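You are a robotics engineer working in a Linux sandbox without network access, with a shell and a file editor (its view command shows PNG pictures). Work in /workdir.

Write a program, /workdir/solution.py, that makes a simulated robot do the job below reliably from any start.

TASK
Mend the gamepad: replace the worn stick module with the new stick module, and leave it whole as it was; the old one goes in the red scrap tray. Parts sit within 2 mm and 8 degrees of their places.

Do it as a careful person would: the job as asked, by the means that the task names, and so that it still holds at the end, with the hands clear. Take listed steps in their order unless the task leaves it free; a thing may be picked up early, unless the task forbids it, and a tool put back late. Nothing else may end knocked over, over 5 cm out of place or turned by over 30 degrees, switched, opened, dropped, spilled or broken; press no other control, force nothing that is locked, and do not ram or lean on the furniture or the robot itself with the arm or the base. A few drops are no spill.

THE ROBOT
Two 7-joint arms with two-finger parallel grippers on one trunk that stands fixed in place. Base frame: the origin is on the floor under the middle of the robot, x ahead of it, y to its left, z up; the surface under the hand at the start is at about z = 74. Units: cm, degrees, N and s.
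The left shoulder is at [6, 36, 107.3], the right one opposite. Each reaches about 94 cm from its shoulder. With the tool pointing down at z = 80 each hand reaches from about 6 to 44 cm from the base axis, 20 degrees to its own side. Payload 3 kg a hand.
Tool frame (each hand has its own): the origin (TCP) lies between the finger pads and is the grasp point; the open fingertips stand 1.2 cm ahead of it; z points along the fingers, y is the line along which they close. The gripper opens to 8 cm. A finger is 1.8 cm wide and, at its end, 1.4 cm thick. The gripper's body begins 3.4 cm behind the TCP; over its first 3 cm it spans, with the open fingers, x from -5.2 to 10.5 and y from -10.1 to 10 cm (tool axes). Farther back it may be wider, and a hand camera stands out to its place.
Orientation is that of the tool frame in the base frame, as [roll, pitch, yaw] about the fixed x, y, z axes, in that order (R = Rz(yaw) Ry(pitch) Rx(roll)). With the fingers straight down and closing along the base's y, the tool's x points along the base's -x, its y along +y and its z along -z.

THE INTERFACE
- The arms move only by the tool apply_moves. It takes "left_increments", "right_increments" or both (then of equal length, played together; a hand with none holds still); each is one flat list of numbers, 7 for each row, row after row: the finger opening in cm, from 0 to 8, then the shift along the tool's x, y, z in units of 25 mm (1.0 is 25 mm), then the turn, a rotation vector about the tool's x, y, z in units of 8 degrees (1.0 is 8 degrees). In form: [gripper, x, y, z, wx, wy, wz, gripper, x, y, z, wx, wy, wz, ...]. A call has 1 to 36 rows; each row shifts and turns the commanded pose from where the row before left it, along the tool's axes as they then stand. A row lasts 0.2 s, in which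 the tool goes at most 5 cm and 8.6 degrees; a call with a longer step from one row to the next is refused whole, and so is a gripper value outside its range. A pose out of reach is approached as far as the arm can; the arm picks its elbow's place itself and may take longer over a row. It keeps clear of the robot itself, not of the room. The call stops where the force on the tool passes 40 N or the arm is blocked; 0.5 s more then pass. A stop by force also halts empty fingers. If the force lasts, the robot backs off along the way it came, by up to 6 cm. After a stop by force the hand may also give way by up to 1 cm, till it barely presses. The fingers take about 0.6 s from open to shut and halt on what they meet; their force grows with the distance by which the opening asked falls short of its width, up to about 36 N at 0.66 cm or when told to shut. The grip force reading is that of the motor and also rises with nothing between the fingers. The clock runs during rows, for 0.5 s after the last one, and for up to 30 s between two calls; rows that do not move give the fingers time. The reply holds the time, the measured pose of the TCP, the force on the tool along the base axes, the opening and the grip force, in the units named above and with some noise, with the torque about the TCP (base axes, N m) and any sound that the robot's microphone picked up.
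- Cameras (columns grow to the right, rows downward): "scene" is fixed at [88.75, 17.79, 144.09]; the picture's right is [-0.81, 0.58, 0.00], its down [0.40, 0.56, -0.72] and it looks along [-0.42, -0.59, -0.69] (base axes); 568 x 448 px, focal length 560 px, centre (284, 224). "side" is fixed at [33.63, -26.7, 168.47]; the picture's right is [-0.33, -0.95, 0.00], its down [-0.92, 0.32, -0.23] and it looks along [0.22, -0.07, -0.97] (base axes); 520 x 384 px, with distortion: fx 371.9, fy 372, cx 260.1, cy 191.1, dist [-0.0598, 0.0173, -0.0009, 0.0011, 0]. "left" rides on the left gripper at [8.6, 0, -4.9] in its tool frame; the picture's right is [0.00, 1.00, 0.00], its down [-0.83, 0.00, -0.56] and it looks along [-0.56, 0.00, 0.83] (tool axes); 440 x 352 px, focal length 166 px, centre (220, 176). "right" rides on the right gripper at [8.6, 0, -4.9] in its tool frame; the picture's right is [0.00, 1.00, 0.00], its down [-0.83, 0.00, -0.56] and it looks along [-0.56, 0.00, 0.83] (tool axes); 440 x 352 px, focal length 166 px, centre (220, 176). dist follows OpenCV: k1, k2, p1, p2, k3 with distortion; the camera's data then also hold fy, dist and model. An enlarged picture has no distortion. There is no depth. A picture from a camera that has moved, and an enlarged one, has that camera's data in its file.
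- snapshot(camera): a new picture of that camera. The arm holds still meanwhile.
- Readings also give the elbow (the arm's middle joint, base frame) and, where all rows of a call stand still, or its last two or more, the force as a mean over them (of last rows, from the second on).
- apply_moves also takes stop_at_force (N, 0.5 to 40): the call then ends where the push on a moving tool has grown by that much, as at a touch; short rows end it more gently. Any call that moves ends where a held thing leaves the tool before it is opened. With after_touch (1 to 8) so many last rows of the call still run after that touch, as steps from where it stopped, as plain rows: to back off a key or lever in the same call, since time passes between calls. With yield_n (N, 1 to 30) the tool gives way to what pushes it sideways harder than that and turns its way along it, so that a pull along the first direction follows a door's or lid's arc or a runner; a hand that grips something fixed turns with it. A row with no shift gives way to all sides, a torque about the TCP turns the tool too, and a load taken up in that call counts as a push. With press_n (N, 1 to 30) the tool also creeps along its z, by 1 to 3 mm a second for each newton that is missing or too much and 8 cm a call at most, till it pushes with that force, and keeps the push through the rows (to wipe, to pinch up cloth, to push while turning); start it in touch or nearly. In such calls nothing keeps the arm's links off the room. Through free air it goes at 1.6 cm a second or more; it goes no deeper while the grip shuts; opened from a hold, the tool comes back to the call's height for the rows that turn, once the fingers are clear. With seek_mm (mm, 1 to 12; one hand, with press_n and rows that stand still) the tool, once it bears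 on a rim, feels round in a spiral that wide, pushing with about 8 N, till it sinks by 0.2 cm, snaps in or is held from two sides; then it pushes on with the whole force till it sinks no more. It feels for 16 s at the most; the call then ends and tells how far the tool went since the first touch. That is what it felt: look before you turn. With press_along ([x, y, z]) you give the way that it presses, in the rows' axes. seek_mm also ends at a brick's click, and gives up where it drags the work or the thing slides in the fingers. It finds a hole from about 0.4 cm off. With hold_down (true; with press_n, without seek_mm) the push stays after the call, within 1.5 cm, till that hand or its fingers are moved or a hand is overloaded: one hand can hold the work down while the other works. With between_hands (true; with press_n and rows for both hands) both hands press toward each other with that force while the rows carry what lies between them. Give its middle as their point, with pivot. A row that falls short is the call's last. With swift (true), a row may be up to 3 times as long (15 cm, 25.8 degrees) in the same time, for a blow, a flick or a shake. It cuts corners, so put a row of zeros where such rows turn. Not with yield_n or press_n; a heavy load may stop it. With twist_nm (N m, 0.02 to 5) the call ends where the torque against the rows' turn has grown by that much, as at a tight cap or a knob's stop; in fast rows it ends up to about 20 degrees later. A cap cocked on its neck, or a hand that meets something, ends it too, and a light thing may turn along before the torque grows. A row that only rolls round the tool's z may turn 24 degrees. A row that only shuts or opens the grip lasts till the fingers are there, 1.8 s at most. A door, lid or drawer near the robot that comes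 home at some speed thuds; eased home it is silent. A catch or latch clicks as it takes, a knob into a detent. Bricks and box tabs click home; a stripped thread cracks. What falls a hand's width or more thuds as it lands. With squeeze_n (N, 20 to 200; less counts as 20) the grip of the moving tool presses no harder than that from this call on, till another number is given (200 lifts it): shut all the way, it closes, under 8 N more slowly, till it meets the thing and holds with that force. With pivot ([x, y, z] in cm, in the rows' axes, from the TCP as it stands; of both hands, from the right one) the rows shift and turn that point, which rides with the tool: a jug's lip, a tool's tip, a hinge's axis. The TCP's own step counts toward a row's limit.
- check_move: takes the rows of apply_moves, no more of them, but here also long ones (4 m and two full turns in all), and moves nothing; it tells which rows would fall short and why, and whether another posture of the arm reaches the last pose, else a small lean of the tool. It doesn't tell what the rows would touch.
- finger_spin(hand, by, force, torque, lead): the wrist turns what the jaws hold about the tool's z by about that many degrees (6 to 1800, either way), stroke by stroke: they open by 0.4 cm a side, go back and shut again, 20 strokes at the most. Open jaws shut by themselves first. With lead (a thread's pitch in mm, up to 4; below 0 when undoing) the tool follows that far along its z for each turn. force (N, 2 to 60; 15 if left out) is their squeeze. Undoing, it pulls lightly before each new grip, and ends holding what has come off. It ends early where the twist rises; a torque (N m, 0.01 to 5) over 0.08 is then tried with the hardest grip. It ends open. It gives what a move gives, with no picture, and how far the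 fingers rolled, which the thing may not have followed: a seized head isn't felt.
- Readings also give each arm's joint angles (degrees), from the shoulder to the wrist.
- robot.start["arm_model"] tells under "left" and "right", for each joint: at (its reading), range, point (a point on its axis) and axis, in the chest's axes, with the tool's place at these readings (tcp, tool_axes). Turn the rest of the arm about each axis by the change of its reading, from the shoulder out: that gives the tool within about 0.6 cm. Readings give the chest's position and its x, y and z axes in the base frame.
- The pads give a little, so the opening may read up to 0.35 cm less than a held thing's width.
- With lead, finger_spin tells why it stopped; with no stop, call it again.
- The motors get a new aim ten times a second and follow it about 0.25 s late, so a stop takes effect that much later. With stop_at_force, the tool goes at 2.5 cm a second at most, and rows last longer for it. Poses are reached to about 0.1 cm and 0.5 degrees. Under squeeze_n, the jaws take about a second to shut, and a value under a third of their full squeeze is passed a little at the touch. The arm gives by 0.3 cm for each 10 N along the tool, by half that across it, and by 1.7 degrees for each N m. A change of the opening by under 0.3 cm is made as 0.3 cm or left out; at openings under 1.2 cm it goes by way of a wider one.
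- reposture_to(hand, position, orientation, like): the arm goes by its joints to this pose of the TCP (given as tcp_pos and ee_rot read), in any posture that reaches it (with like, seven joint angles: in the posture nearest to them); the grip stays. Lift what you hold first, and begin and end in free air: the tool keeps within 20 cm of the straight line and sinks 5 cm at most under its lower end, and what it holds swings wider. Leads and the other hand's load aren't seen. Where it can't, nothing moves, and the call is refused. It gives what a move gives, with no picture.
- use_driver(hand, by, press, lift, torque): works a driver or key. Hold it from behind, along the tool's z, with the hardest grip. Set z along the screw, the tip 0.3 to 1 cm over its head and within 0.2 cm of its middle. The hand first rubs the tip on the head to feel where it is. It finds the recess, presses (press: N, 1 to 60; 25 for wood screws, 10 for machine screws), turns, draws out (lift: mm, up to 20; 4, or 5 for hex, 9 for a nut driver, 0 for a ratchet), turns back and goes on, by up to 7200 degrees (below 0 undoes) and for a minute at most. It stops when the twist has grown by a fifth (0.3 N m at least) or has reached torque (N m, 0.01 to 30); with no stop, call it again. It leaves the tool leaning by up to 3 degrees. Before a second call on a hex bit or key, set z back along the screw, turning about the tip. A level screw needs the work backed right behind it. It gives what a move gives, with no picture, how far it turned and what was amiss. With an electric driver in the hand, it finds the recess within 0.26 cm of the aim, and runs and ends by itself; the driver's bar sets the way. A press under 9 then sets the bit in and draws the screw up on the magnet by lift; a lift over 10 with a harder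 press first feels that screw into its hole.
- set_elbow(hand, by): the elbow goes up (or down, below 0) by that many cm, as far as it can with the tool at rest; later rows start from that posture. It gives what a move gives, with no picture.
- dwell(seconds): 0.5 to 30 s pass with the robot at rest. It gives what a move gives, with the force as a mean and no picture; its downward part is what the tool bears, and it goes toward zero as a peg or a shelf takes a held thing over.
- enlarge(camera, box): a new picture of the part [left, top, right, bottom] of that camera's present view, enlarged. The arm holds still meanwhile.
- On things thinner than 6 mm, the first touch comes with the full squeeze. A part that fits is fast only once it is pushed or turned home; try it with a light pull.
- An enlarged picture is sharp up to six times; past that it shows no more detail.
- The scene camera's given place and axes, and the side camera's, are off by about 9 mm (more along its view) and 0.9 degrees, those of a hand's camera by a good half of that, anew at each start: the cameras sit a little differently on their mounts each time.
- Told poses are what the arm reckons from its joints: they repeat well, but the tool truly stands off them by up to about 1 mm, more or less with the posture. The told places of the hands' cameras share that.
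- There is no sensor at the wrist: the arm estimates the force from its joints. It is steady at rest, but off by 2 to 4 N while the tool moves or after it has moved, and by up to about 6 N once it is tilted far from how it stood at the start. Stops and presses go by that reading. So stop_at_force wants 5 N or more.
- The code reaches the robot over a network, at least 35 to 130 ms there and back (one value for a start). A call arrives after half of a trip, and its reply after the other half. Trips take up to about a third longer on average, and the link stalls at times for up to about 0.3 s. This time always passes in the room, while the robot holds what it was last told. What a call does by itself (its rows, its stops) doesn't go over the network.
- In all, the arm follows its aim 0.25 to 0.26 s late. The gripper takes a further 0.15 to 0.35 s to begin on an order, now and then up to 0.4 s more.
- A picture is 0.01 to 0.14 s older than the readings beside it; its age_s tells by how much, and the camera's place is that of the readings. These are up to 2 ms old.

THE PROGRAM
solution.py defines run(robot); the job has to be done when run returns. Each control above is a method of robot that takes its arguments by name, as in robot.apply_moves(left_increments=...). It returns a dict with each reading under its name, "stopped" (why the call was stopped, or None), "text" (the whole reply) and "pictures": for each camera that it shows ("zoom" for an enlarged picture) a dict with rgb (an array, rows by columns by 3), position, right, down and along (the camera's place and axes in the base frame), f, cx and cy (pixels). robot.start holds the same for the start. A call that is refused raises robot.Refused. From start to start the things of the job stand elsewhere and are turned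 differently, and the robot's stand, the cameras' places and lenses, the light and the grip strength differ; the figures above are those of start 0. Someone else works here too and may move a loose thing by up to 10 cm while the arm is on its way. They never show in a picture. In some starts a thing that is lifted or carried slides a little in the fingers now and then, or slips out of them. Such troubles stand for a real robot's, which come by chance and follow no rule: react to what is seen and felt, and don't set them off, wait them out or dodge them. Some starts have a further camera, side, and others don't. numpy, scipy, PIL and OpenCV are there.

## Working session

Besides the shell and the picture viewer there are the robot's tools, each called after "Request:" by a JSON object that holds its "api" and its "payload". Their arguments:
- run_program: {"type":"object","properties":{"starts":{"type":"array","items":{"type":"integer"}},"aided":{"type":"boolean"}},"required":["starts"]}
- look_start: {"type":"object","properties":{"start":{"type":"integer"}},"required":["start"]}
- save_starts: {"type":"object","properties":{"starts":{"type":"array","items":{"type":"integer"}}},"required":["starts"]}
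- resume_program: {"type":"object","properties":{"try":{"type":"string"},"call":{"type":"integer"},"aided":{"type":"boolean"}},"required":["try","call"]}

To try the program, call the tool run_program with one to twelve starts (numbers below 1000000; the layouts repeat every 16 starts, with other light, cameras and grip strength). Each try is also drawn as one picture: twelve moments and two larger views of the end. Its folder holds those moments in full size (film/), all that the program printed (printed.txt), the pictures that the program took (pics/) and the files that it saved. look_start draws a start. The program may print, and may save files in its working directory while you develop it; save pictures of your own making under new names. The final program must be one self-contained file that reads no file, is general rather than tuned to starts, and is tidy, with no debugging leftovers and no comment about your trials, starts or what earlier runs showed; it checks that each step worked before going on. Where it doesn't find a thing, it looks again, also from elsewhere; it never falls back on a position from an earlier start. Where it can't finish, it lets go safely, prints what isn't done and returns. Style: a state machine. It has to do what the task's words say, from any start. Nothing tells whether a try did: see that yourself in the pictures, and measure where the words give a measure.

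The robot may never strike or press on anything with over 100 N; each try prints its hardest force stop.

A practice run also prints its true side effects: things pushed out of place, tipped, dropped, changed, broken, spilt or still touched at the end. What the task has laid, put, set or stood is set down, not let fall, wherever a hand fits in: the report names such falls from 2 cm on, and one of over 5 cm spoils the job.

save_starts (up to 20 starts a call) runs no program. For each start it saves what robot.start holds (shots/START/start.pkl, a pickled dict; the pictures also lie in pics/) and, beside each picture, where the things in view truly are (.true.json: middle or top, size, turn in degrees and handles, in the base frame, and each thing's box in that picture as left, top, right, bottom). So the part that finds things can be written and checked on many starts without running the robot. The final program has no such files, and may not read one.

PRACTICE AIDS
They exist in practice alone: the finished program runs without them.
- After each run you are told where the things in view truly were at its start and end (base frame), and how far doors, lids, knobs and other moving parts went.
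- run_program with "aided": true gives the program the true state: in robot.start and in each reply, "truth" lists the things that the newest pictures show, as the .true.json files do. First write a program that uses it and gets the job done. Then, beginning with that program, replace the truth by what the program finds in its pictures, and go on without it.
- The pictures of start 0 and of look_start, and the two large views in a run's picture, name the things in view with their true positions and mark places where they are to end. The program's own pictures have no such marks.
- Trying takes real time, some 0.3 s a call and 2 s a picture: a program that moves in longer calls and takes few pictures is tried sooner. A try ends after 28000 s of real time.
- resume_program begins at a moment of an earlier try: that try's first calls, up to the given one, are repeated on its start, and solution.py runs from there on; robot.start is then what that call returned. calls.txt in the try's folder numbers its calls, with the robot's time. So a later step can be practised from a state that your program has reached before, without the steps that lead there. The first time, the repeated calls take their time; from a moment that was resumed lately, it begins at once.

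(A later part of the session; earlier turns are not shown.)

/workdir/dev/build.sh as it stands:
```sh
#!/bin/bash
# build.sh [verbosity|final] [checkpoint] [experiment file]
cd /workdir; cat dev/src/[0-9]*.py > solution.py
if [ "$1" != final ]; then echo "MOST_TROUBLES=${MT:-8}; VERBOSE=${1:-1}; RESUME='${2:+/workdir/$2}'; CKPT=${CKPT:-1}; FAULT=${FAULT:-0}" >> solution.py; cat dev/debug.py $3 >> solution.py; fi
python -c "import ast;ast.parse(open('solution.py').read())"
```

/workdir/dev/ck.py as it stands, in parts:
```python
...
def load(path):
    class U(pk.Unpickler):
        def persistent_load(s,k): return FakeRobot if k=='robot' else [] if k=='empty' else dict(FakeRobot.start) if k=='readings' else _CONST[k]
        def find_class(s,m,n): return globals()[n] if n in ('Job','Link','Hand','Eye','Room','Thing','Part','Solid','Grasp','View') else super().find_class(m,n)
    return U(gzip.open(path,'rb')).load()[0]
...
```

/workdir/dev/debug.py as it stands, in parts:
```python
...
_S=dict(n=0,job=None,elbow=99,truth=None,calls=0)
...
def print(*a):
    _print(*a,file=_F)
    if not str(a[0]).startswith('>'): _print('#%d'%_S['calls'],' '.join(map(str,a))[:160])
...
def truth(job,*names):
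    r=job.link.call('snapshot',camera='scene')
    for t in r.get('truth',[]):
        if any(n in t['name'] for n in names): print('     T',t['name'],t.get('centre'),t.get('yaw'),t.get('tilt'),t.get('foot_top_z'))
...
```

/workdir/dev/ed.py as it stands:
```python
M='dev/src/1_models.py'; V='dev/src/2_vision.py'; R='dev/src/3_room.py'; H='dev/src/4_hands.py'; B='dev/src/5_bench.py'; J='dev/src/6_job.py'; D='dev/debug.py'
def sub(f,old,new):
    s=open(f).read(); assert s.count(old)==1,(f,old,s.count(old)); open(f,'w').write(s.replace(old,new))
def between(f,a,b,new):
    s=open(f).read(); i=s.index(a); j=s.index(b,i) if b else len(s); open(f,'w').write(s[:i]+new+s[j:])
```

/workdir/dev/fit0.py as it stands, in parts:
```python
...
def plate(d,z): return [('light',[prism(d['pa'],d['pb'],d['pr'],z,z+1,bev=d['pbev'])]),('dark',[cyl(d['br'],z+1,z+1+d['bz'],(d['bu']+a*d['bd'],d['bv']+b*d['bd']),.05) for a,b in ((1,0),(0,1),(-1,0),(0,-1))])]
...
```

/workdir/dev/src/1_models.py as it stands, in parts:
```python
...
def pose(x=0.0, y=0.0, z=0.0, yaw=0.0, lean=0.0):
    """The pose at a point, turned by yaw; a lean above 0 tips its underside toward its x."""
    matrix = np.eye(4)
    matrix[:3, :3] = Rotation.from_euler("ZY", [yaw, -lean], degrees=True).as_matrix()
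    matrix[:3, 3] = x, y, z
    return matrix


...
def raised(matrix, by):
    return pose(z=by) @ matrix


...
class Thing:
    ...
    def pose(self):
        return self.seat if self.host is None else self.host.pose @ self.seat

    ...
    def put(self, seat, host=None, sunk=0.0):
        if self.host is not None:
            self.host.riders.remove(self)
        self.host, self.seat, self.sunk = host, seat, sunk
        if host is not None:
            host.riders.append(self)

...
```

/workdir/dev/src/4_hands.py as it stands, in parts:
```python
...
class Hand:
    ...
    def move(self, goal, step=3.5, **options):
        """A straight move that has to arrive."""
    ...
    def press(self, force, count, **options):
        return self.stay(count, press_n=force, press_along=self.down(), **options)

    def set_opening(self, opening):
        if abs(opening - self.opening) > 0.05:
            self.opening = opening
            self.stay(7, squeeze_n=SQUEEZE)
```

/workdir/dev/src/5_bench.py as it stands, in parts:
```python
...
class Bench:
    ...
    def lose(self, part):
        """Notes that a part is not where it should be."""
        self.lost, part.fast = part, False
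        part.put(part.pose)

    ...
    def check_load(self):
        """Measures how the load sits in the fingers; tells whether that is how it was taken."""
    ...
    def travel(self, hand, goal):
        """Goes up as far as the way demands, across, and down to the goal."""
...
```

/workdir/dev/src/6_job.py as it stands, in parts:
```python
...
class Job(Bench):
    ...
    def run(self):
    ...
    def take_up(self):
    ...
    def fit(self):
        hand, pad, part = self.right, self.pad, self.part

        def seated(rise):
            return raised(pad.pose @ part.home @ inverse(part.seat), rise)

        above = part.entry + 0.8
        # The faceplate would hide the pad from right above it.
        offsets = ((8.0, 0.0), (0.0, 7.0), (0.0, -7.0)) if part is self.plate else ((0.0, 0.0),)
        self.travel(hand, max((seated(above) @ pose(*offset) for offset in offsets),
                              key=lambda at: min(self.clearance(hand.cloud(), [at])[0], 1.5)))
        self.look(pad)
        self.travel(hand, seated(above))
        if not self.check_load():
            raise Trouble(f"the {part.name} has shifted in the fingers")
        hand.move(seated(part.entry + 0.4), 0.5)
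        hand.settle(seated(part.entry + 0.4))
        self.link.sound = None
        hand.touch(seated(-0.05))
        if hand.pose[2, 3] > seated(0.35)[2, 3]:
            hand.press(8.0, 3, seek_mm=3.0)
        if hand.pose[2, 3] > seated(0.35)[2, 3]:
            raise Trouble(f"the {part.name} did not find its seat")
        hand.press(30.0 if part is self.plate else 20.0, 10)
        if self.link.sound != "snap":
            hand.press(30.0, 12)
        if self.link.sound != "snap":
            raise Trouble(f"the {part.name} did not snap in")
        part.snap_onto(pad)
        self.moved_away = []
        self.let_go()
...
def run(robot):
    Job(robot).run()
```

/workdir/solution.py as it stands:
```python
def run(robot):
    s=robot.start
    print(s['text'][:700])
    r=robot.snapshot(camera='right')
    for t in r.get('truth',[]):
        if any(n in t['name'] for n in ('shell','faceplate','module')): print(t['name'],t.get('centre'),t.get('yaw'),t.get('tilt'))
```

Request:
{"api": "resume_program", "payload": {"try": "075_start1001", "call": 465, "aided": true}}

```text
start 1001: the program ran to its end; ended at 654 s after 1 calls; force stops 0; side effects: gp plate is still touched; picture: runs/077_start1001/film.png
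truly, at the start (base frame, cm): gamepad shell middle [53.7, -44.4, 75.9], turned -80.0 degrees; stick module middle [63.0, -28.7, 76.0], turned -98.0 degrees; faceplate middle [55.6, -44.0, 76.8], turned -80.0 degrees; thumb cap middle [54.4, -42.3, 78.1], turned -80.0 degrees; thumb cap middle [55.1, -46.0, 78.1], turned -80.0 degrees; direction disc middle [55.4, -39.2, 77.7], turned -80.0 degrees; red scrap tray top [48.2, -21.3, 74.4], turned -87.0 degrees; wiring chart middle [79.4, 11.5, 92.8], turned -90.0 degrees; blue plug middle [47.4, -2.6, 74.6], turned -90.0 degrees; orange plug middle [47.4, 3.6, 74.5], turned -90.0 degrees; blue plug middle [47.5, -7.4, 74.6], turned -90.0 degrees; orange plug middle [47.4, 8.4, 74.5], turned -90.0 degrees; green plug middle [47.7, 14.6, 74.6], turned -90.0 degrees; blue lead middle [36.2, -5.0, 74.3]; red scrap tray middle [48.2, -21.3, 75.0], turned 93.0 degrees; orange lead middle [36.2, 6.0, 74.3]
truly, at the end (base frame, cm): gamepad shell middle [49.2, -40.6, 75.9], turned -93.0 degrees; stick module middle [50.3, -38.8, 76.8], turned -93.0 degrees; stick module middle [50.1, -42.6, 76.8], turned -93.0 degrees; faceplate middle [51.1, -40.7, 77.0], turned -93.0 degrees; thumb cap middle [41.3, -40.7, 74.9], turned -92.0 degrees; thumb cap middle [59.2, -50.4, 74.9], turned -92.0 degrees; direction disc middle [62.4, -43.8, 74.4], turned 177.0 degrees; worn stick module middle [48.3, -21.2, 75.8], turned -123.0 degrees; red scrap tray top [48.2, -21.3, 74.4], turned -87.0 degrees; pink parts holder middle [63.0, -28.7, 74.5], turned -98.0 degrees; red scrap tray middle [48.2, -21.3, 75.0], turned 93.0 degrees; gamepad leaflet middle [79.5, -37.0, 87.3], turned -91.0 degrees; lens brush middle [37.0, 39.0,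 78.4], turned -90.0 degrees; small spray bottle middle [44.0, 39.5, 79.3], turned -90.0 degrees; blue plug middle [47.5, -7.4, 74.6], turned -90.0 degrees; green lead middle [36.2, 17.0, 74.3]
clock: 654.1
left_tcp_pos: [29.83, 30.04, 108.26]
left_ee_rot: [-179.5, -0.7, 119.8]
left_force: [-0.9, -0.6, -2.9]
left_ft_torque: [0.12, 0.05, 0.03]
left_width: 7.99
left_finger_force: 0.1
left_joint angles: [14.2, -59.8, 0.0, 163.7, -0.1, 76.9, -45.9]
left_elbow: [-16.51, 41.72, 130.3]
right_tcp_pos: [51.09, -41.28, 78.33]
right_ee_rot: [-179.8, 0.3, -93.3]
right_force: [-0.5, -1.0, 0.4]
right_ft_torque: [0.11, -0.04, 0.12]
right_width: 5.3
right_finger_force: 33.5
right_joint angles: [7.1, 21.0, -10.9, 144.4, 16.0, 15.4, -105.3]
right_elbow: [24.9, -35.21, 133.9]
right joints allow a turn about the tool's z of: [260.0, -160.0]
chest position: [0.0, -0.01, 107.31]
chest axes: [[1.0, 0.0, 
gamepad shell [49.2, -40.6, 75.9] -93.0 0
stick module [50.3, -38.8, 76.8] -93.0 0
stick module [50.1, -42.6, 76.8] -93.0 0
faceplate [51.1, -40.7, 77.0] -93.0 0
worn stick module [48.3, -21.2, 75.8] -123.0 0
```

```bash
cd /workdir; cat > /tmp/e.py <<'E'
exec(open('dev/ed.py').read())
sub(J,'''        if hand.pose[2, 3] > seated(0.35)[2, 3]:
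            hand.press(8.0, 3, seek_mm=3.0)
        if hand.pose[2, 3] > seated(0.35)[2, 3]:
''','''        if stands_proud():
            self.check_load()
        if stands_proud():
            hand.press(8.0, 3, seek_mm=3.0)
        if stands_proud():
''')
sub(J,'''        above = part.entry + 0.8
''','''        def stands_proud():
            return hand.pose[2, 3] > seated(0.35)[2, 3]

        above = part.entry + 0.8
''')
E
python /tmp/e.py; cat > dev/exp/e30.py <<'E'
def experiment(job):
    job.right.opening=min(job.right.width,8.0); job.part=job.plate
    job.pad.put(pose(50.9,-41.1,job.table,-93))
    job.plate.put(pose(46,-44,job.table+6,-70)); job.lose(job.plate)
    job.clear_hands=job.choose; job.run()
    _print('end; elbow gap %.0f'%_S['elbow'])
E
MT=2 dev/build.sh 2 runs/076_start1001/ck_420.pkl dev/exp/e30.py
```

```text
(no output)
```

Request:
{"api": "resume_program", "payload": {"try": "075_start1001", "call": 475, "aided": true}}

```text
start 1001: the program ran to its end; ended at 1341 s after 496 calls; force stops 0; side effects: none; picture: runs/078_start1001/film.png
truly, at the start (base frame, cm): gamepad shell middle [53.7, -44.4, 75.9], turned -80.0 degrees; stick module middle [63.0, -28.7, 76.0], turned -98.0 degrees; faceplate middle [55.6, -44.0, 76.8], turned -80.0 degrees; thumb cap middle [54.4, -42.3, 78.1], turned -80.0 degrees; thumb cap middle [55.1, -46.0, 78.1], turned -80.0 degrees; direction disc middle [55.4, -39.2, 77.7], turned -80.0 degrees; red scrap tray top [48.2, -21.3, 74.4], turned -87.0 degrees; wiring chart middle [79.4, 11.5, 92.8], turned -90.0 degrees; blue plug middle [47.4, -2.6, 74.6], turned -90.0 degrees; orange plug middle [47.4, 3.6, 74.5], turned -90.0 degrees; blue plug middle [47.5, -7.4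, 74.6], turned -90.0 degrees; orange plug middle [47.4, 8.4, 74.5], turned -90.0 degrees; green plug middle [47.7, 14.6, 74.6], turned -90.0 degrees; blue lead middle [36.2, -5.0, 74.3]; red scrap tray middle [48.2, -21.3, 75.0], turned 93.0 degrees; orange lead middle [36.2, 6.0, 74.3]
truly, at the end (base frame, cm): gamepad shell middle [53.9, -44.5, 75.9], turned -81.0 degrees; faceplate middle [55.9, -44.1, 76.8], turned -81.0 degrees; thumb cap middle [54.7, -42.4, 78.1], turned -80.0 degrees; thumb cap middle [55.3, -46.2, 78.1], turned 120.0 degrees; direction disc middle [55.7, -39.3, 77.7], turned -82.0 degrees; worn stick module middle [48.3, -21.2, 75.8], turned -123.0 degrees; red scrap tray top [48.2, -21.3, 74.4], turned -87.0 degrees; gamepad leaflet middle [79.5, -37.0, 87.3], turned -91.0 degrees; pink parts holder middle [63.0, -28.7, 74.5], turned -98.0 degrees; lens brush middle [37.0, 39.0, 78.4], turned -90.0 degrees; small spray bottle middle [44.0, 39.5, 79.3], turned -90.0 degrees; red scrap tray middle [48.2, -21.3, 75.0], turned 93.0 degrees; green lead middle [36.2, 17.0, 74.3]; green plug middle [47.7, 19.4, 74.6], turned -90.0 degrees; green plug middle [47.7, 14.6, 74.6], turned -90.0 degrees; orange lead middle [36.2, 6.0, 74.3]
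#631 fit: the right cap has slipped
#631 LOST right cap (53.74 -45.92 79.09 y-93.0 t0.2) pad (51.02 -41.19 74.03 y-93.1 t0.0)
end; elbow gap 20
```

```bash
cd /workdir; grep -v "^   #\|^   f.*fit\|REPOST" runs/078_start1001/log.txt | cut -c1-200 | head -12; grep -B12 -A3 -m1 GRIP runs/078_start1001/log.txt | cut -c1-190; cat > /tmp/a.py <<'E'
exec(open('/workdir/dev/ck.py').read())
j=load('runs/076_start1001/ck_420.pkl'); print(j.room.wall,j.room.edge)
E
python /tmp/a.py; awk '$1>512 && $1<560' runs/075_start1001/calls.txt | awk '{printf "%s:%s ",$1,substr($4,1,3)}'
```

```text
> choose faceplate #420 t686 elb 99
> seek faceplate #420 t686 elb 99
   blobs [ 36.54 -49.83  76.16] [ 45.64 -64.15  76.25] [ 67.68 -45.04  77.59] [ 52.64 -39.96  76.2 ]
   blobs
   blobs [ 35.99 -49.9   76.24]
   f54 LOCATE faceplate [[ 35.99 -49.9   76.24]] (36.21 -50.04 74.01 y-48.4 t0.6) 0.91 T[-0.  -0.1 -0. ] y-48.0 t0 cpu 3
> choose faceplate #478 t758 elb 25
> take_up faceplate #489 t773 elb 25
> fit faceplate #509 t800 elb 20
   f57 HAND faceplate (50.80 -41.07 79.05 y-93.0 t0.5) d [-0.01 -0.09 -0.  ] [-0.2 -0.1  0. ] facep 0.91 all 0.91 T[-0. -0.  0.] y-93.0 t0 
> choose faceplate #529 t827 elb 20
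> take_up direction disc #535 t835 elb 20
   f73 fit scrap tray (48.14 -21.03 74.03 y-87.8 t0.0) d [0. 0. 0.] [0. 0. 0.] all 0.00 T[ 0.1 -0.3  0.1] y93.0 t0 
   blobs [ 58.78 -38.9   75.11]
   f74 LOCATE right cap [[ 58.78 -38.9   75.11]] (59.57 -38.87 74.95 y1.2 t89.4) 0.97 T[-0. -0.  0.] y91.0 t90 cpu 2
> rescue right cap #668 t1009 elb 20
   #669 r [60.37, -40.08, 84.04] [179.9, -0.1, -29.7] F [-1.5, -0.7, 0.8] w 2.75 E [ 25 -37 134] [   0   21   -4  128    2   30 -156] {} 
   #670 r [59.83, -39.82, 84.04] [179.8, -0.4, -80.7] F [-1.5, -0.8, -0.4] w 2.75 E [ 25 -35 134] [  10   21  -13  129    9   30 -109] {} 
   #671 r [59.13, -39.51, 84.07] [179.9, 0.1, -127.9] F [-2.0, 0.1, -0.1] w 2.75 E [ 25 -33 134] [ 20  22 -22 130  16  30 -67] {} 
   REPOST [ 25 -35 134] [  8  20 -11 131   8  30 -61]
   #673 r [58.59, -39.28, 84.1] [179.9, 0.1, -179.5] F [-0.9, 0.0, -0.4] w 2.75 E [ 24 -33 134] [ 17  20 -19 132  14  30 -14] {} 
   REPOST [ 24 -35 134] [  9  20 -12 132   8  29 -10]
   #675 r [58.63, -39.18, 79.36] [179.9, 0.1, -179.3] F [-1.7, -0.6, 0.7] w 2.75 E [ 27 -35 132] [  8  26 -10 131  11  24 -12] {} 
   #676 r [58.56, -39.31, 79.27] [175.1, -0.8, -179.2] F [-0.5, -1.6, -0.3] w 2.75 E [ 27 -36 132] [  2  26  -5 130  16  26 -18] {} 
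   GRIP [  2  26  -5 130  16  26 -18] right cap hand (58.58 -38.96 75.76 y0.9 t5.0) rel (0.69 -0.40 1.00 y-30.0 t90.0) w 1.78 spare 0.96
   #677 r [58.64, -39.16, 78.61] [174.9, -0.6, -178.9] F [0.1, -0.9, -0.8] w 2.75 E [ 28 -36 132] [  1  27  -4 130  17  25 -19] {} 
   #678 r [58.53, -39.25, 78.55] [174.9, -0.6, -178.9] F [-1.4, 0.1, -1.0] w 2.75 E [ 28 -36 132] [  1  27  -4 130  17  25 -19] {} 
   #679 r [58.58, -39.19, 78.54] [174.9, -0.6, -179.4] F [-1.2, -0.9, 0.4] w 2.75 E [ 28 -36 132] [  1  27  -4 130  17  25 -19] {} 
-64.0 23.75
513:app 514:app 515:app 516:rep 517:app 518:rep 519:app 520:rep 521:app 522:dwe 523:app 524:rep 525:app 526:app 527:rep 528:app 529:app 530:rep 531:app 532:rep 533:app 534:rep 535:app 536:app 537:dwe 538:enl 539:app 540:app 541:rep 542:dwe 543:enl 544:app 545:rep 546:app 547:dwe 548:enl 549:app 550:app 551:app 552:rep 553:app 554:rep 555:dwe 556:enl 557:app 558:rep 559:app 
```

```bash
cd /workdir; cat > dev/exp/e31.py <<'E'
def experiment(job):
    h=job.right; job.take_up()
    at=pose(*SPOT)@inverse(job.plate.seat)
    job.travel(h,raised(at,3)); h.move(at,0.5)
    job.lose(job.plate); h.set_opening(7.5); h.move(raised(h.pose,5)); truth(job,'faceplate','cap')
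    job.part=None
    def stop(): raise SystemExit
    job.fit=stop
    job.clear_hands=job.choose
    try: job.run()
    except SystemExit: pass
    _print('end; elbow gap %.0f'%_S['elbow'])
E
(echo "SPOT=(43.0,-46.0,76.8,-59)"; cat dev/exp/e31.py) > dev/exp/cur.py; MT=2 dev/build.sh 2 runs/076_start1001/ck_495.pkl dev/exp/cur.py
```

```text
(no output)
```

Request:
{"api": "resume_program", "payload": {"try": "076_start1001", "call": 495, "aided": true}}

```text
start 1001: the program crashed; ended at 732 s after 25 calls; force stops 0; side effects: none; picture: runs/079_start1001/film.png
truly, at the start (base frame, cm): gamepad shell middle [53.7, -44.4, 75.9], turned -80.0 degrees; stick module middle [63.0, -28.7, 76.0], turned -98.0 degrees; faceplate middle [55.6, -44.0, 76.8], turned -80.0 degrees; thumb cap middle [54.4, -42.3, 78.1], turned -80.0 degrees; thumb cap middle [55.1, -46.0, 78.1], turned -80.0 degrees; direction disc middle [55.4, -39.2, 77.7], turned -80.0 degrees; red scrap tray top [48.2, -21.3, 74.4], turned -87.0 degrees; wiring chart middle [79.4, 11.5, 92.8], turned -90.0 degrees; blue plug middle [47.4, -2.6, 74.6], turned -90.0 degrees; orange plug middle [47.4, 3.6, 74.5], turned -90.0 degrees; blue plug middle [47.5, -7.4, 74.6], turned -90.0 degrees; orange plug middle [47.4, 8.4, 74.5], turned -90.0 degrees; green plug middle [47.7, 14.6, 74.6], turned -90.0 degrees; blue lead middle [36.2, -5.0, 74.3]; red scrap tray middle [48.2, -21.3, 75.0], turned 93.0 degrees; orange lead middle [36.2, 6.0, 74.3]
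truly, at the end (base frame, cm): gamepad shell middle [49.4, -40.9, 75.9], turned -93.0 degrees; stick module middle [50.6, -39.0, 76.8], turned -92.0 degrees; stick module middle [50.4, -42.8, 76.8], turned -93.0 degrees; faceplate middle [42.5, -46.1, 76.1], turned -56.0 degrees; thumb cap middle [41.3, -40.7, 74.9], turned -107.0 degrees; thumb cap middle [59.2, -50.3, 74.9], turned -92.0 degrees; direction disc middle [62.4, -43.8, 74.4], turned 177.0 degrees; worn stick module middle [48.3, -21.2, 75.8], turned -123.0 degrees; red scrap tray top [48.2, -21.3, 74.4], turned -87.0 degrees; red scrap tray middle [48.2, -21.3, 75.0], turned 93.0 degrees; pink parts holder middle [63.0, -28.7, 74.5], turned -98.0 degrees; lens brush middle [37.0, 39.0, 78.4], turned -90.0 degrees; small spray bottle middle [44.0, 39.5, 79.3], turned -90.0 degrees; gamepad leaflet middle [79.5, -37.0, 87.3], turned -91.0 degrees; green lead middle [36.2, 17.0, 74.3]; green plug middle [47.7, 19.4, 74.6], turned -90.0 degrees
#520      T faceplate [42.5, -46.1, 76.1] -56.0 28 [73.9, 78.3]
#520      T thumb cap [41.3, -40.7, 74.9] -107.0 0 [74.0, 75.7]
#520      T thumb cap [59.2, -50.3, 74.9] -92.0 0 [74.0, 75.7]
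Traceback (most recent call last):
  File "solution.py", line 1884, in run
    if 'experiment' in _G: return experiment(job)
                                  ~~~~~~~~~~^^^^^
  File "solution.py", line 1898, in experiment
    try: job.run()
         ~~~~~~~^^
  File "solution.py", line 1248, in run
    state = state()
  File "solution.py", line 1844, in g
    if name not in('survey','feel_table'): _save(self,name)
                                           ~~~~~^^^^^^^^^^^
  File "solution.py", line 1867, in _save
    with gzip.open('ck_%03d.pkl'%_S['calls'],'wb',compresslevel=1) as f: P(f).dump((job,name,_S['n']))
                                                                         ~~~~~~~~~^^^^^^^^^^^^^^^^^^^^
AttributeError: Can't get local object 'experiment.<locals>.stop'
```

```bash
cd /workdir; python - <<'E'
s=open('dev/exp/e31.py').read()
s=s.replace("""    def stop(): raise SystemExit
    job.fit=stop
""","""    def fit(self): raise SystemExit
    Job.fit=fit
""")
open('dev/exp/e31.py','w').write(s)
E
(echo "SPOT=(43.0,-46.0,76.8,-59)"; cat dev/exp/e31.py) > dev/exp/cur.py; MT=1 dev/build.sh 2 runs/076_start1001/ck_495.pkl dev/exp/cur.py
```

```text
(no output)
```

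Request:
{"api": "resume_program", "payload": {"try": "076_start1001", "call": 495, "aided": true}}

```text
start 1001: the program ran to its end; ended at 912 s after 137 calls; force stops 0; side effects: none; picture: runs/080_start1001/film.png
truly, at the start (base frame, cm): gamepad shell middle [53.7, -44.4, 75.9], turned -80.0 degrees; stick module middle [63.0, -28.7, 76.0], turned -98.0 degrees; faceplate middle [55.6, -44.0, 76.8], turned -80.0 degrees; thumb cap middle [54.4, -42.3, 78.1], turned -80.0 degrees; thumb cap middle [55.1, -46.0, 78.1], turned -80.0 degrees; direction disc middle [55.4, -39.2, 77.7], turned -80.0 degrees; red scrap tray top [48.2, -21.3, 74.4], turned -87.0 degrees; wiring chart middle [79.4, 11.5, 92.8], turned -90.0 degrees; blue plug middle [47.4, -2.6, 74.6], turned -90.0 degrees; orange plug middle [47.4, 3.6, 74.5], turned -90.0 degrees; blue plug middle [47.5, -7.4, 74.6], turned -90.0 degrees; orange plug middle [47.4, 8.4, 74.5], turned -90.0 degrees; green plug middle [47.7, 14.6, 74.6], turned -90.0 degrees; blue lead middle [36.2, -5.0, 74.3]; red scrap tray middle [48.2, -21.3, 75.0], turned 93.0 degrees; orange lead middle [36.2, 6.0, 74.3]
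truly, at the end (base frame, cm): gamepad shell middle [49.4, -40.9, 75.9], turned -93.0 degrees; stick module middle [50.6, -39.0, 76.8], turned -92.0 degrees; stick module middle [50.4, -42.8, 76.8], turned -93.0 degrees; faceplate middle [42.1, -47.3, 75.9], turned -43.0 degrees; thumb cap middle [41.5, -40.5, 74.9], turned -107.0 degrees; thumb cap middle [59.2, -50.3, 74.9], turned -92.0 degrees; direction disc middle [62.4, -43.8, 74.4], turned 177.0 degrees; worn stick module middle [48.3, -21.2, 75.8], turned -123.0 degrees; red scrap tray top [48.2, -21.3, 74.4], turned -87.0 degrees; lens brush middle [37.0, 39.0, 78.4], turned -90.0 degrees; small spray bottle middle [44.0, 39.5, 79.3], turned -90.0 degrees; pink parts holder middle [63.0, -28.7, 74.5], turned -98.0 degrees; red scrap tray middle [48.2, -21.3, 75.0], turned 93.0 degrees; green lead middle [36.2, 17.0, 74.3]; gamepad leaflet middle [79.5, -37.0, 87.3], turned -91.0 degrees; green plug middle [47.7, 19.4, 74.6], turned -90.0 degrees
#516      T faceplate [42.7, -46.3, 76.2] -59.0 31 [74.0, 78.3]
#516      T thumb cap [41.3, -40.7, 74.9] -107.0 0 [74.0, 75.7]
#516      T thumb cap [59.2, -50.3, 74.9] -92.0 0 [74.0, 75.7]
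#596 drag: the hand has no room at the faceplate
#631 drag: the hand has no room at the faceplate
#632 not done: the right cap is not on the pad
#632 not done: the left cap is not on the pad
#632 not done: the direction disc is not on the pad
#632 not done: the faceplate is not on the pad
#632 not done: the gamepad is not back in its place
end; elbow gap 25
```

```bash
cd /workdir; L=runs/080_start1001/log.txt; grep "LOCATE\|^>" $L | cut -c1-170 | head; grep -A14 -m1 "> rescue" $L | cut -c1-210
```

```text
> take_up faceplate #495 t699 elb 99
> choose  #516 t728 elb 26
> seek  #516 t728 elb 26
   f63 LOCATE faceplate [[ 42.91 -45.92  76.4 ]] (43.05 -46.09 75.62 y-57.6 t31.4) 0.99 T[-0.1 -0.1  0. ] y-59.0 t31 cpu 3
> rescue  #552 t774 elb 26
> drag  #552 t774 elb 26
> choose  #565 t804 elb 26
> seek  #565 t804 elb 26
   f70 LOCATE faceplate [[ 42.29 -47.56  76.48]] (42.30 -47.07 75.38 y-43.0 t29.1) 0.97 T[ 0. -0. -0.] y-43.0 t30 cpu 3
> rescue  #596 t842 elb 25
> rescue  #552 t774 elb 26
> drag  #552 t774 elb 26
   #553 r [45.83, -47.74, 90.04] [-180.0, 0.0, -30.2] F [-0.8, 0.1, -1.0] w 0.48 E [ 12 -38 139] [ -14   -4   -3  153    0   31 -166] {} 
   #554 r [45.23, -47.48, 90.1] [-179.9, 3.1, -54.6] F [-0.4, 0.1, 0.3] w 0.48 E [ 12 -38 139] [ -14   -4   -3  153    3   34 -145] {} 
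   #555 r [44.72, -47.24, 90.0] [179.6, 6.6, -79.1] F [-0.6, 0.8, -0.3] w 0.48 E [ 11 -38 139] [ -15   -5   -3  153    9   36 -126] {} 
   #556 r [44.07, -47.05, 90.03] [-179.7, 10.2, -106.8] F [-0.7, -0.2, 0.3] w 0.48 E [ 10 -38 140] [ -15   -7   -3  156   19   32 -107] {} 
   REPOST [ 10 -37 140] [ -22   -7    4  156   20   32 -108]
   #558 r [43.47, -46.72, 90.01] [180.0, 13.4, -131.6] F [-1.5, 0.1, 0.2] w 0.48 E [  9 -36 140] [-22  -9   5 160  30  26 -92] {} 
   #559 r [43.02, -46.48, 90.06] [-180.0, 16.7, -155.6] F [0.2, -0.9, 0.8] w 0.48 E [  8 -36 140] [-20 -11   7 164  41  17 -76] {} 
   #560 r [42.38, -46.31, 90.01] [179.9, 20.0, 179.7] F [0.1, -0.9, -0.7] w 0.48 E [  8 -35 140] [-17 -11  11 167  52   5 -57] {} 
   #561 r [42.46, -46.18, 81.87] [-179.9, 20.2, -179.5] F [-0.2, -1.0, 0.9] w 0.48 E [ 20 -37 137] [  -4   11   -1  150  122    2 -127] {} 
   REPOST [ 20 -36 137] [   5   11  -10  151  119    4 -123]
   #563 r [42.39, -46.22, 78.04] [-179.9, 20.2, 180.0] F [-0.2, -0.4, 1.6] w 0.48 E [ 24 -35 135] [  10   19  -16  147  132    9 -135] {} stopped in row 22 (right hand): TOUCH
   #564 r [37.89, -53.63, 75.48] [-179.9, 20.2, 180.0] F [-0.6, 0.0, 1.0] w 0.48 E [ 26 -38 133] [   3   23  -23  150  125   18 -141] {'press_n': 8.0} 
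   #565 r [37.88, -53.65, 78.98] [-179.9, 20.2, -179.9] F [-1.1, 0.1, 0.2] w 0.48 E [ 22 -38 136] [   2   15  -22  153  117   13 -134] {} 
```

```bash
cd /workdir; awk '$1>=512 && $1<=538' runs/075_start1001/calls.txt | awk '{printf "%s:%s:%s ",$1,$2,substr($4,1,3)}'; cat > solution.py <<'E'
def run(robot):
    s=robot.start
    print([l[:150] for l in s['text'].split('\n') if l.startswith(('right_tcp','right_ee','right_j','right_el','stopped'))])
E
```

```text
512:731.5:enl 513:737.0:app 514:738.4:app 515:739.6:app 516:740.6:rep 517:741.6:app 518:742.7:rep 519:744.3:app 520:745.4:rep 521:746.4:app 522:748.5:dwe 523:749.8:app 524:755.7:rep 525:758.1:app 526:759.3:app 527:761.2:rep 528:762.7:app 529:764.1:app 530:765.0:rep 531:766.3:app 532:767.4:rep 533:768.7:app 534:769.8:rep 535:771.1:app 536:772.5:app 537:773.5:dwe 538:773.6:enl 
```

```bash
cd /workdir && cat dev/build.sh && wc -l dev/src/*.py && cat solution.py && dev/build.sh final && wc -l solution.py && diff solution.py dev/final_v1.py
```

```text
#!/bin/bash
# build.sh [verbosity|final] [checkpoint] [experiment file]
cd /workdir; cat dev/src/[0-9]*.py > solution.py
if [ "$1" != final ]; then echo "MOST_TROUBLES=${MT:-8}; VERBOSE=${1:-1}; RESUME='${2:+/workdir/$2}'; CKPT=${CKPT:-1}; FAULT=${FAULT:-0}" >> solution.py; cat dev/debug.py $3 >> solution.py; fi
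python -c "import ast;ast.parse(open('solution.py').read())"
  316 dev/src/1_models.py
  297 dev/src/2_vision.py
   86 dev/src/3_room.py
  168 dev/src/4_hands.py
  328 dev/src/5_bench.py
  564 dev/src/6_job.py
 1759 total
def run(robot):
    s=robot.start
    print([l[:150] for l in s['text'].split('\n') if l.startswith(('right_tcp','right_ee','right_j','right_el','stopped'))])
1759 solution.py
1550,1552d1549
<         def stands_proud():
<             return hand.pose[2, 3] > seated(0.35)[2, 3]
< 
1566,1568c1563
<         if stands_proud():
<             self.check_load()
<         if stands_proud():
---
>         if hand.pose[2, 3] > seated(0.35)[2, 3]:
1570c1565
<         if stands_proud():
---
>         if hand.pose[2, 3] > seated(0.35)[2, 3]:
```

```bash
cd /workdir && cat dev/src/4_hands.py
```

```text
# ------------------------------------------------------------------------------------------ hands

TO_TOOL = np.array([-1.0, 1.0, -1.0])
FINGERTIP = 1.2
GUARD = 7.0
SQUEEZE = 36.0
SWIVEL = {"left": 0.0, "right": -8.0}


class Link:
    """Calls the robot, and keeps its newest readings and the last pop or snap that it heard."""

    def __init__(self, robot):
        self.robot, self.readings, self.sound = robot, dict(robot.start), None
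        self.still = False

    def call(self, control, **arguments):
        try:
            reply = getattr(self.robot, control)(**arguments)
        except self.robot.Refused as refusal:
            raise Trouble(f"{control} was refused: {refusal}") from None
        self.readings.update(reply)
        self.still = False
        for line in reply["text"].split("\n"):
            if line.startswith("heard"):
                self.sound = [self.sound, *re.findall("pop|snap", line)][-1]
        return reply

    def picture(self, control, **arguments):
        """A picture of the right hand's camera, taken once the arm has come to rest."""
        if not self.still:
            self.call("dwell", seconds=0.5)
        pictures = self.call(control, camera="right", **arguments)["pictures"]
        self.still = True
        return pictures["zoom" if control == "enlarge" else "right"]


class Hand:
    def __init__(self, link, side, middle_yaw):
        self.link, self.side, self.middle_yaw = link, side, middle_yaw
        self.shoulder = np.array([6.0, 36.0 if side == "left" else -36.0, 107.3])
        self.opening = min(self.width, 8.0)
        self.riders, self.grasp = [], None

    def reading(self, name):
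        return self.link.readings[f"{self.side}_{name}"]

    @property
    def pose(self):
        matrix = pose(*self.reading("tcp_pos"))
        turn = Rotation.from_euler("xyz", self.reading("ee_rot"), degrees=True)
        matrix[:3, :3] = turn.as_matrix() * TO_TOOL
        return matrix

    @property
    def width(self):
        return self.reading("width")

    @property
    def load(self):
        return self.riders[0] if self.riders else None

    def holds(self):
        return abs(self.width - self.grasp.width) < 0.35

    def solids(self):
        return [solid.placed(self.pose) for solid in hand_solids(self.width)]

    def cloud(self):
        """Points of the hand and of its load, in the hand's frame."""
        load = self.load.solids(self.load.seat) if self.load else []
        return underside(hand_solids(self.width) + load)

    def yaw(self, matrix):
        """A pose's yaw within the one full turn that this hand keeps to."""
        return wrapped(yaw_of(matrix), self.middle_yaw)

    def reaches(self, matrix, spare=0.0):
        """Whether the arm gets there, without its wrist leaning far out or toward the wall."""
        ahead, aside, up = apply(matrix, [0.0, 0.0, 20.7]) - self.shoulder
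        stretch = np.hypot(np.hypot(ahead, aside) - 8.8, up)
        roll = self.yaw(matrix) - np.degrees(np.arctan2(aside, ahead))
        return (24.0 + spare < stretch < 69.5 - spare and -100.0 < roll < 185.0
                and abs(matrix[0, 2]) < 0.45 and matrix[1, 2] > -0.45)

    def path(self, start, end, step, turn=7.5):
        """Evenly spaced poses from start to end."""
        ends = np.array([[*at[:3, 3], self.yaw(at), *turn_between(pose(yaw=yaw_of(at)), at)]
                         for at in (start, end)])
        change = ends[1] - ends[0]
        turning = abs(change[3]) + np.linalg.norm(change[4:])
        count = int(max(apart(start, end) / step, turning / turn)) + 1
        return [pose(*at[:4]) @ twist([0, 0, 0, *at[4:]]) for at in np.linspace(*ends, count + 1)]

    def rows(self, poses):
        return [[self.opening, *(apply(inverse(start), end[:3, 3]) * TO_TOOL / 2.5),
                 *(turn_between(start, end) * TO_TOOL / 8.0)]
                for start, end in zip(poses, poses[1:])]

    def play(self, rows, **options):
        """Runs the rows; returns why they were stopped, if they were."""
        for first in range(0, len(rows), 36):
            numbers = [float(number) for row in rows[first:first + 36] for number in row]
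            reply = self.link.call("apply_moves", **{f"{self.side}_increments": numbers}, **options)
            if self.load and not self.holds():
                raise Trouble(f"the {self.load.name} has slipped")
            if reply["stopped"]:
                return reply["stopped"]
        return None

    def stay(self, count, **options):
        return self.play([[self.opening, 0, 0, 0, 0, 0, 0]] * count, **options)

    def slide(self, goal, step, **options):
        return self.play(self.rows(self.path(self.pose, goal, step)), **options)

    def move(self, goal, step=3.5, **options):
        """A straight move that has to arrive."""
        for _ in range(3):
            stopped = self.slide(goal, step, **options)
            if stopped:
                raise Trouble(f"the {self.side} hand was {stopped}")
            if apart(self.pose, goal) < 0.3 and askew(self.pose, goal) < 1.5:
                return
        raise Trouble(f"the {self.side} hand fell short")

    def swing(self, goal, step=3.5, **options):
        """A move that may turn far: it goes in stages, and the elbow is brought back after each."""
        poses = self.path(self.pose, goal, step, 4.0)
        turned = sum(np.abs(turn_between(*pair)) for pair in zip(poses, poses[1:]))
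        for index in np.linspace(0, len(poses) - 1, int(turned @ [1 / 16, 1 / 16, 1 / 60]) + 2)[1:]:
            self.move(poses[round(index)], step, **options)
            self.straighten()

    def straighten(self):
        """Swings the elbow back to its place; as the hand turns, it drifts toward the wall."""
        joints = np.array(self.reading("joint angles"))
        drift = joints[2] - SWIVEL[self.side] * np.clip(joints[1] / 10.0, -2.0, 1.0)
        if abs(drift) > 7.0:
            joints[[0, 2]] += 1.3 * drift * np.array([np.cos(np.radians(joints[1])), -1.0])
            self.link.call("reposture_to", hand=self.side, position=self.reading("tcp_pos"),
                           orientation=self.reading("ee_rot"), like=joints.tolist())

    def settle(self, goal):
        """Corrects the pose until the readings agree closely with the goal."""
        for _ in range(5):
            miss = np.linalg.norm((self.pose - goal)[:2, 3])
            if miss < 0.025 and askew(self.pose, goal) < 0.25:
                return
            self.play(self.rows([self.pose, raised(goal, 0.35), goal]))

    def touch(self, goal, step=0.12):
        """Creeps toward the goal; tells whether something stopped it."""
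        return bool(self.slide(goal, step, stop_at_force=GUARD))

    def down(self):
        """The way straight down, in the tool's axes."""
        return (-self.pose[2, :3] * TO_TOOL).tolist()

    def press(self, force, count, **options):
        return self.stay(count, press_n=force, press_along=self.down(), **options)

    def set_opening(self, opening):
        if abs(opening - self.opening) > 0.05:
            self.opening = opening
            self.stay(7, squeeze_n=SQUEEZE)
```

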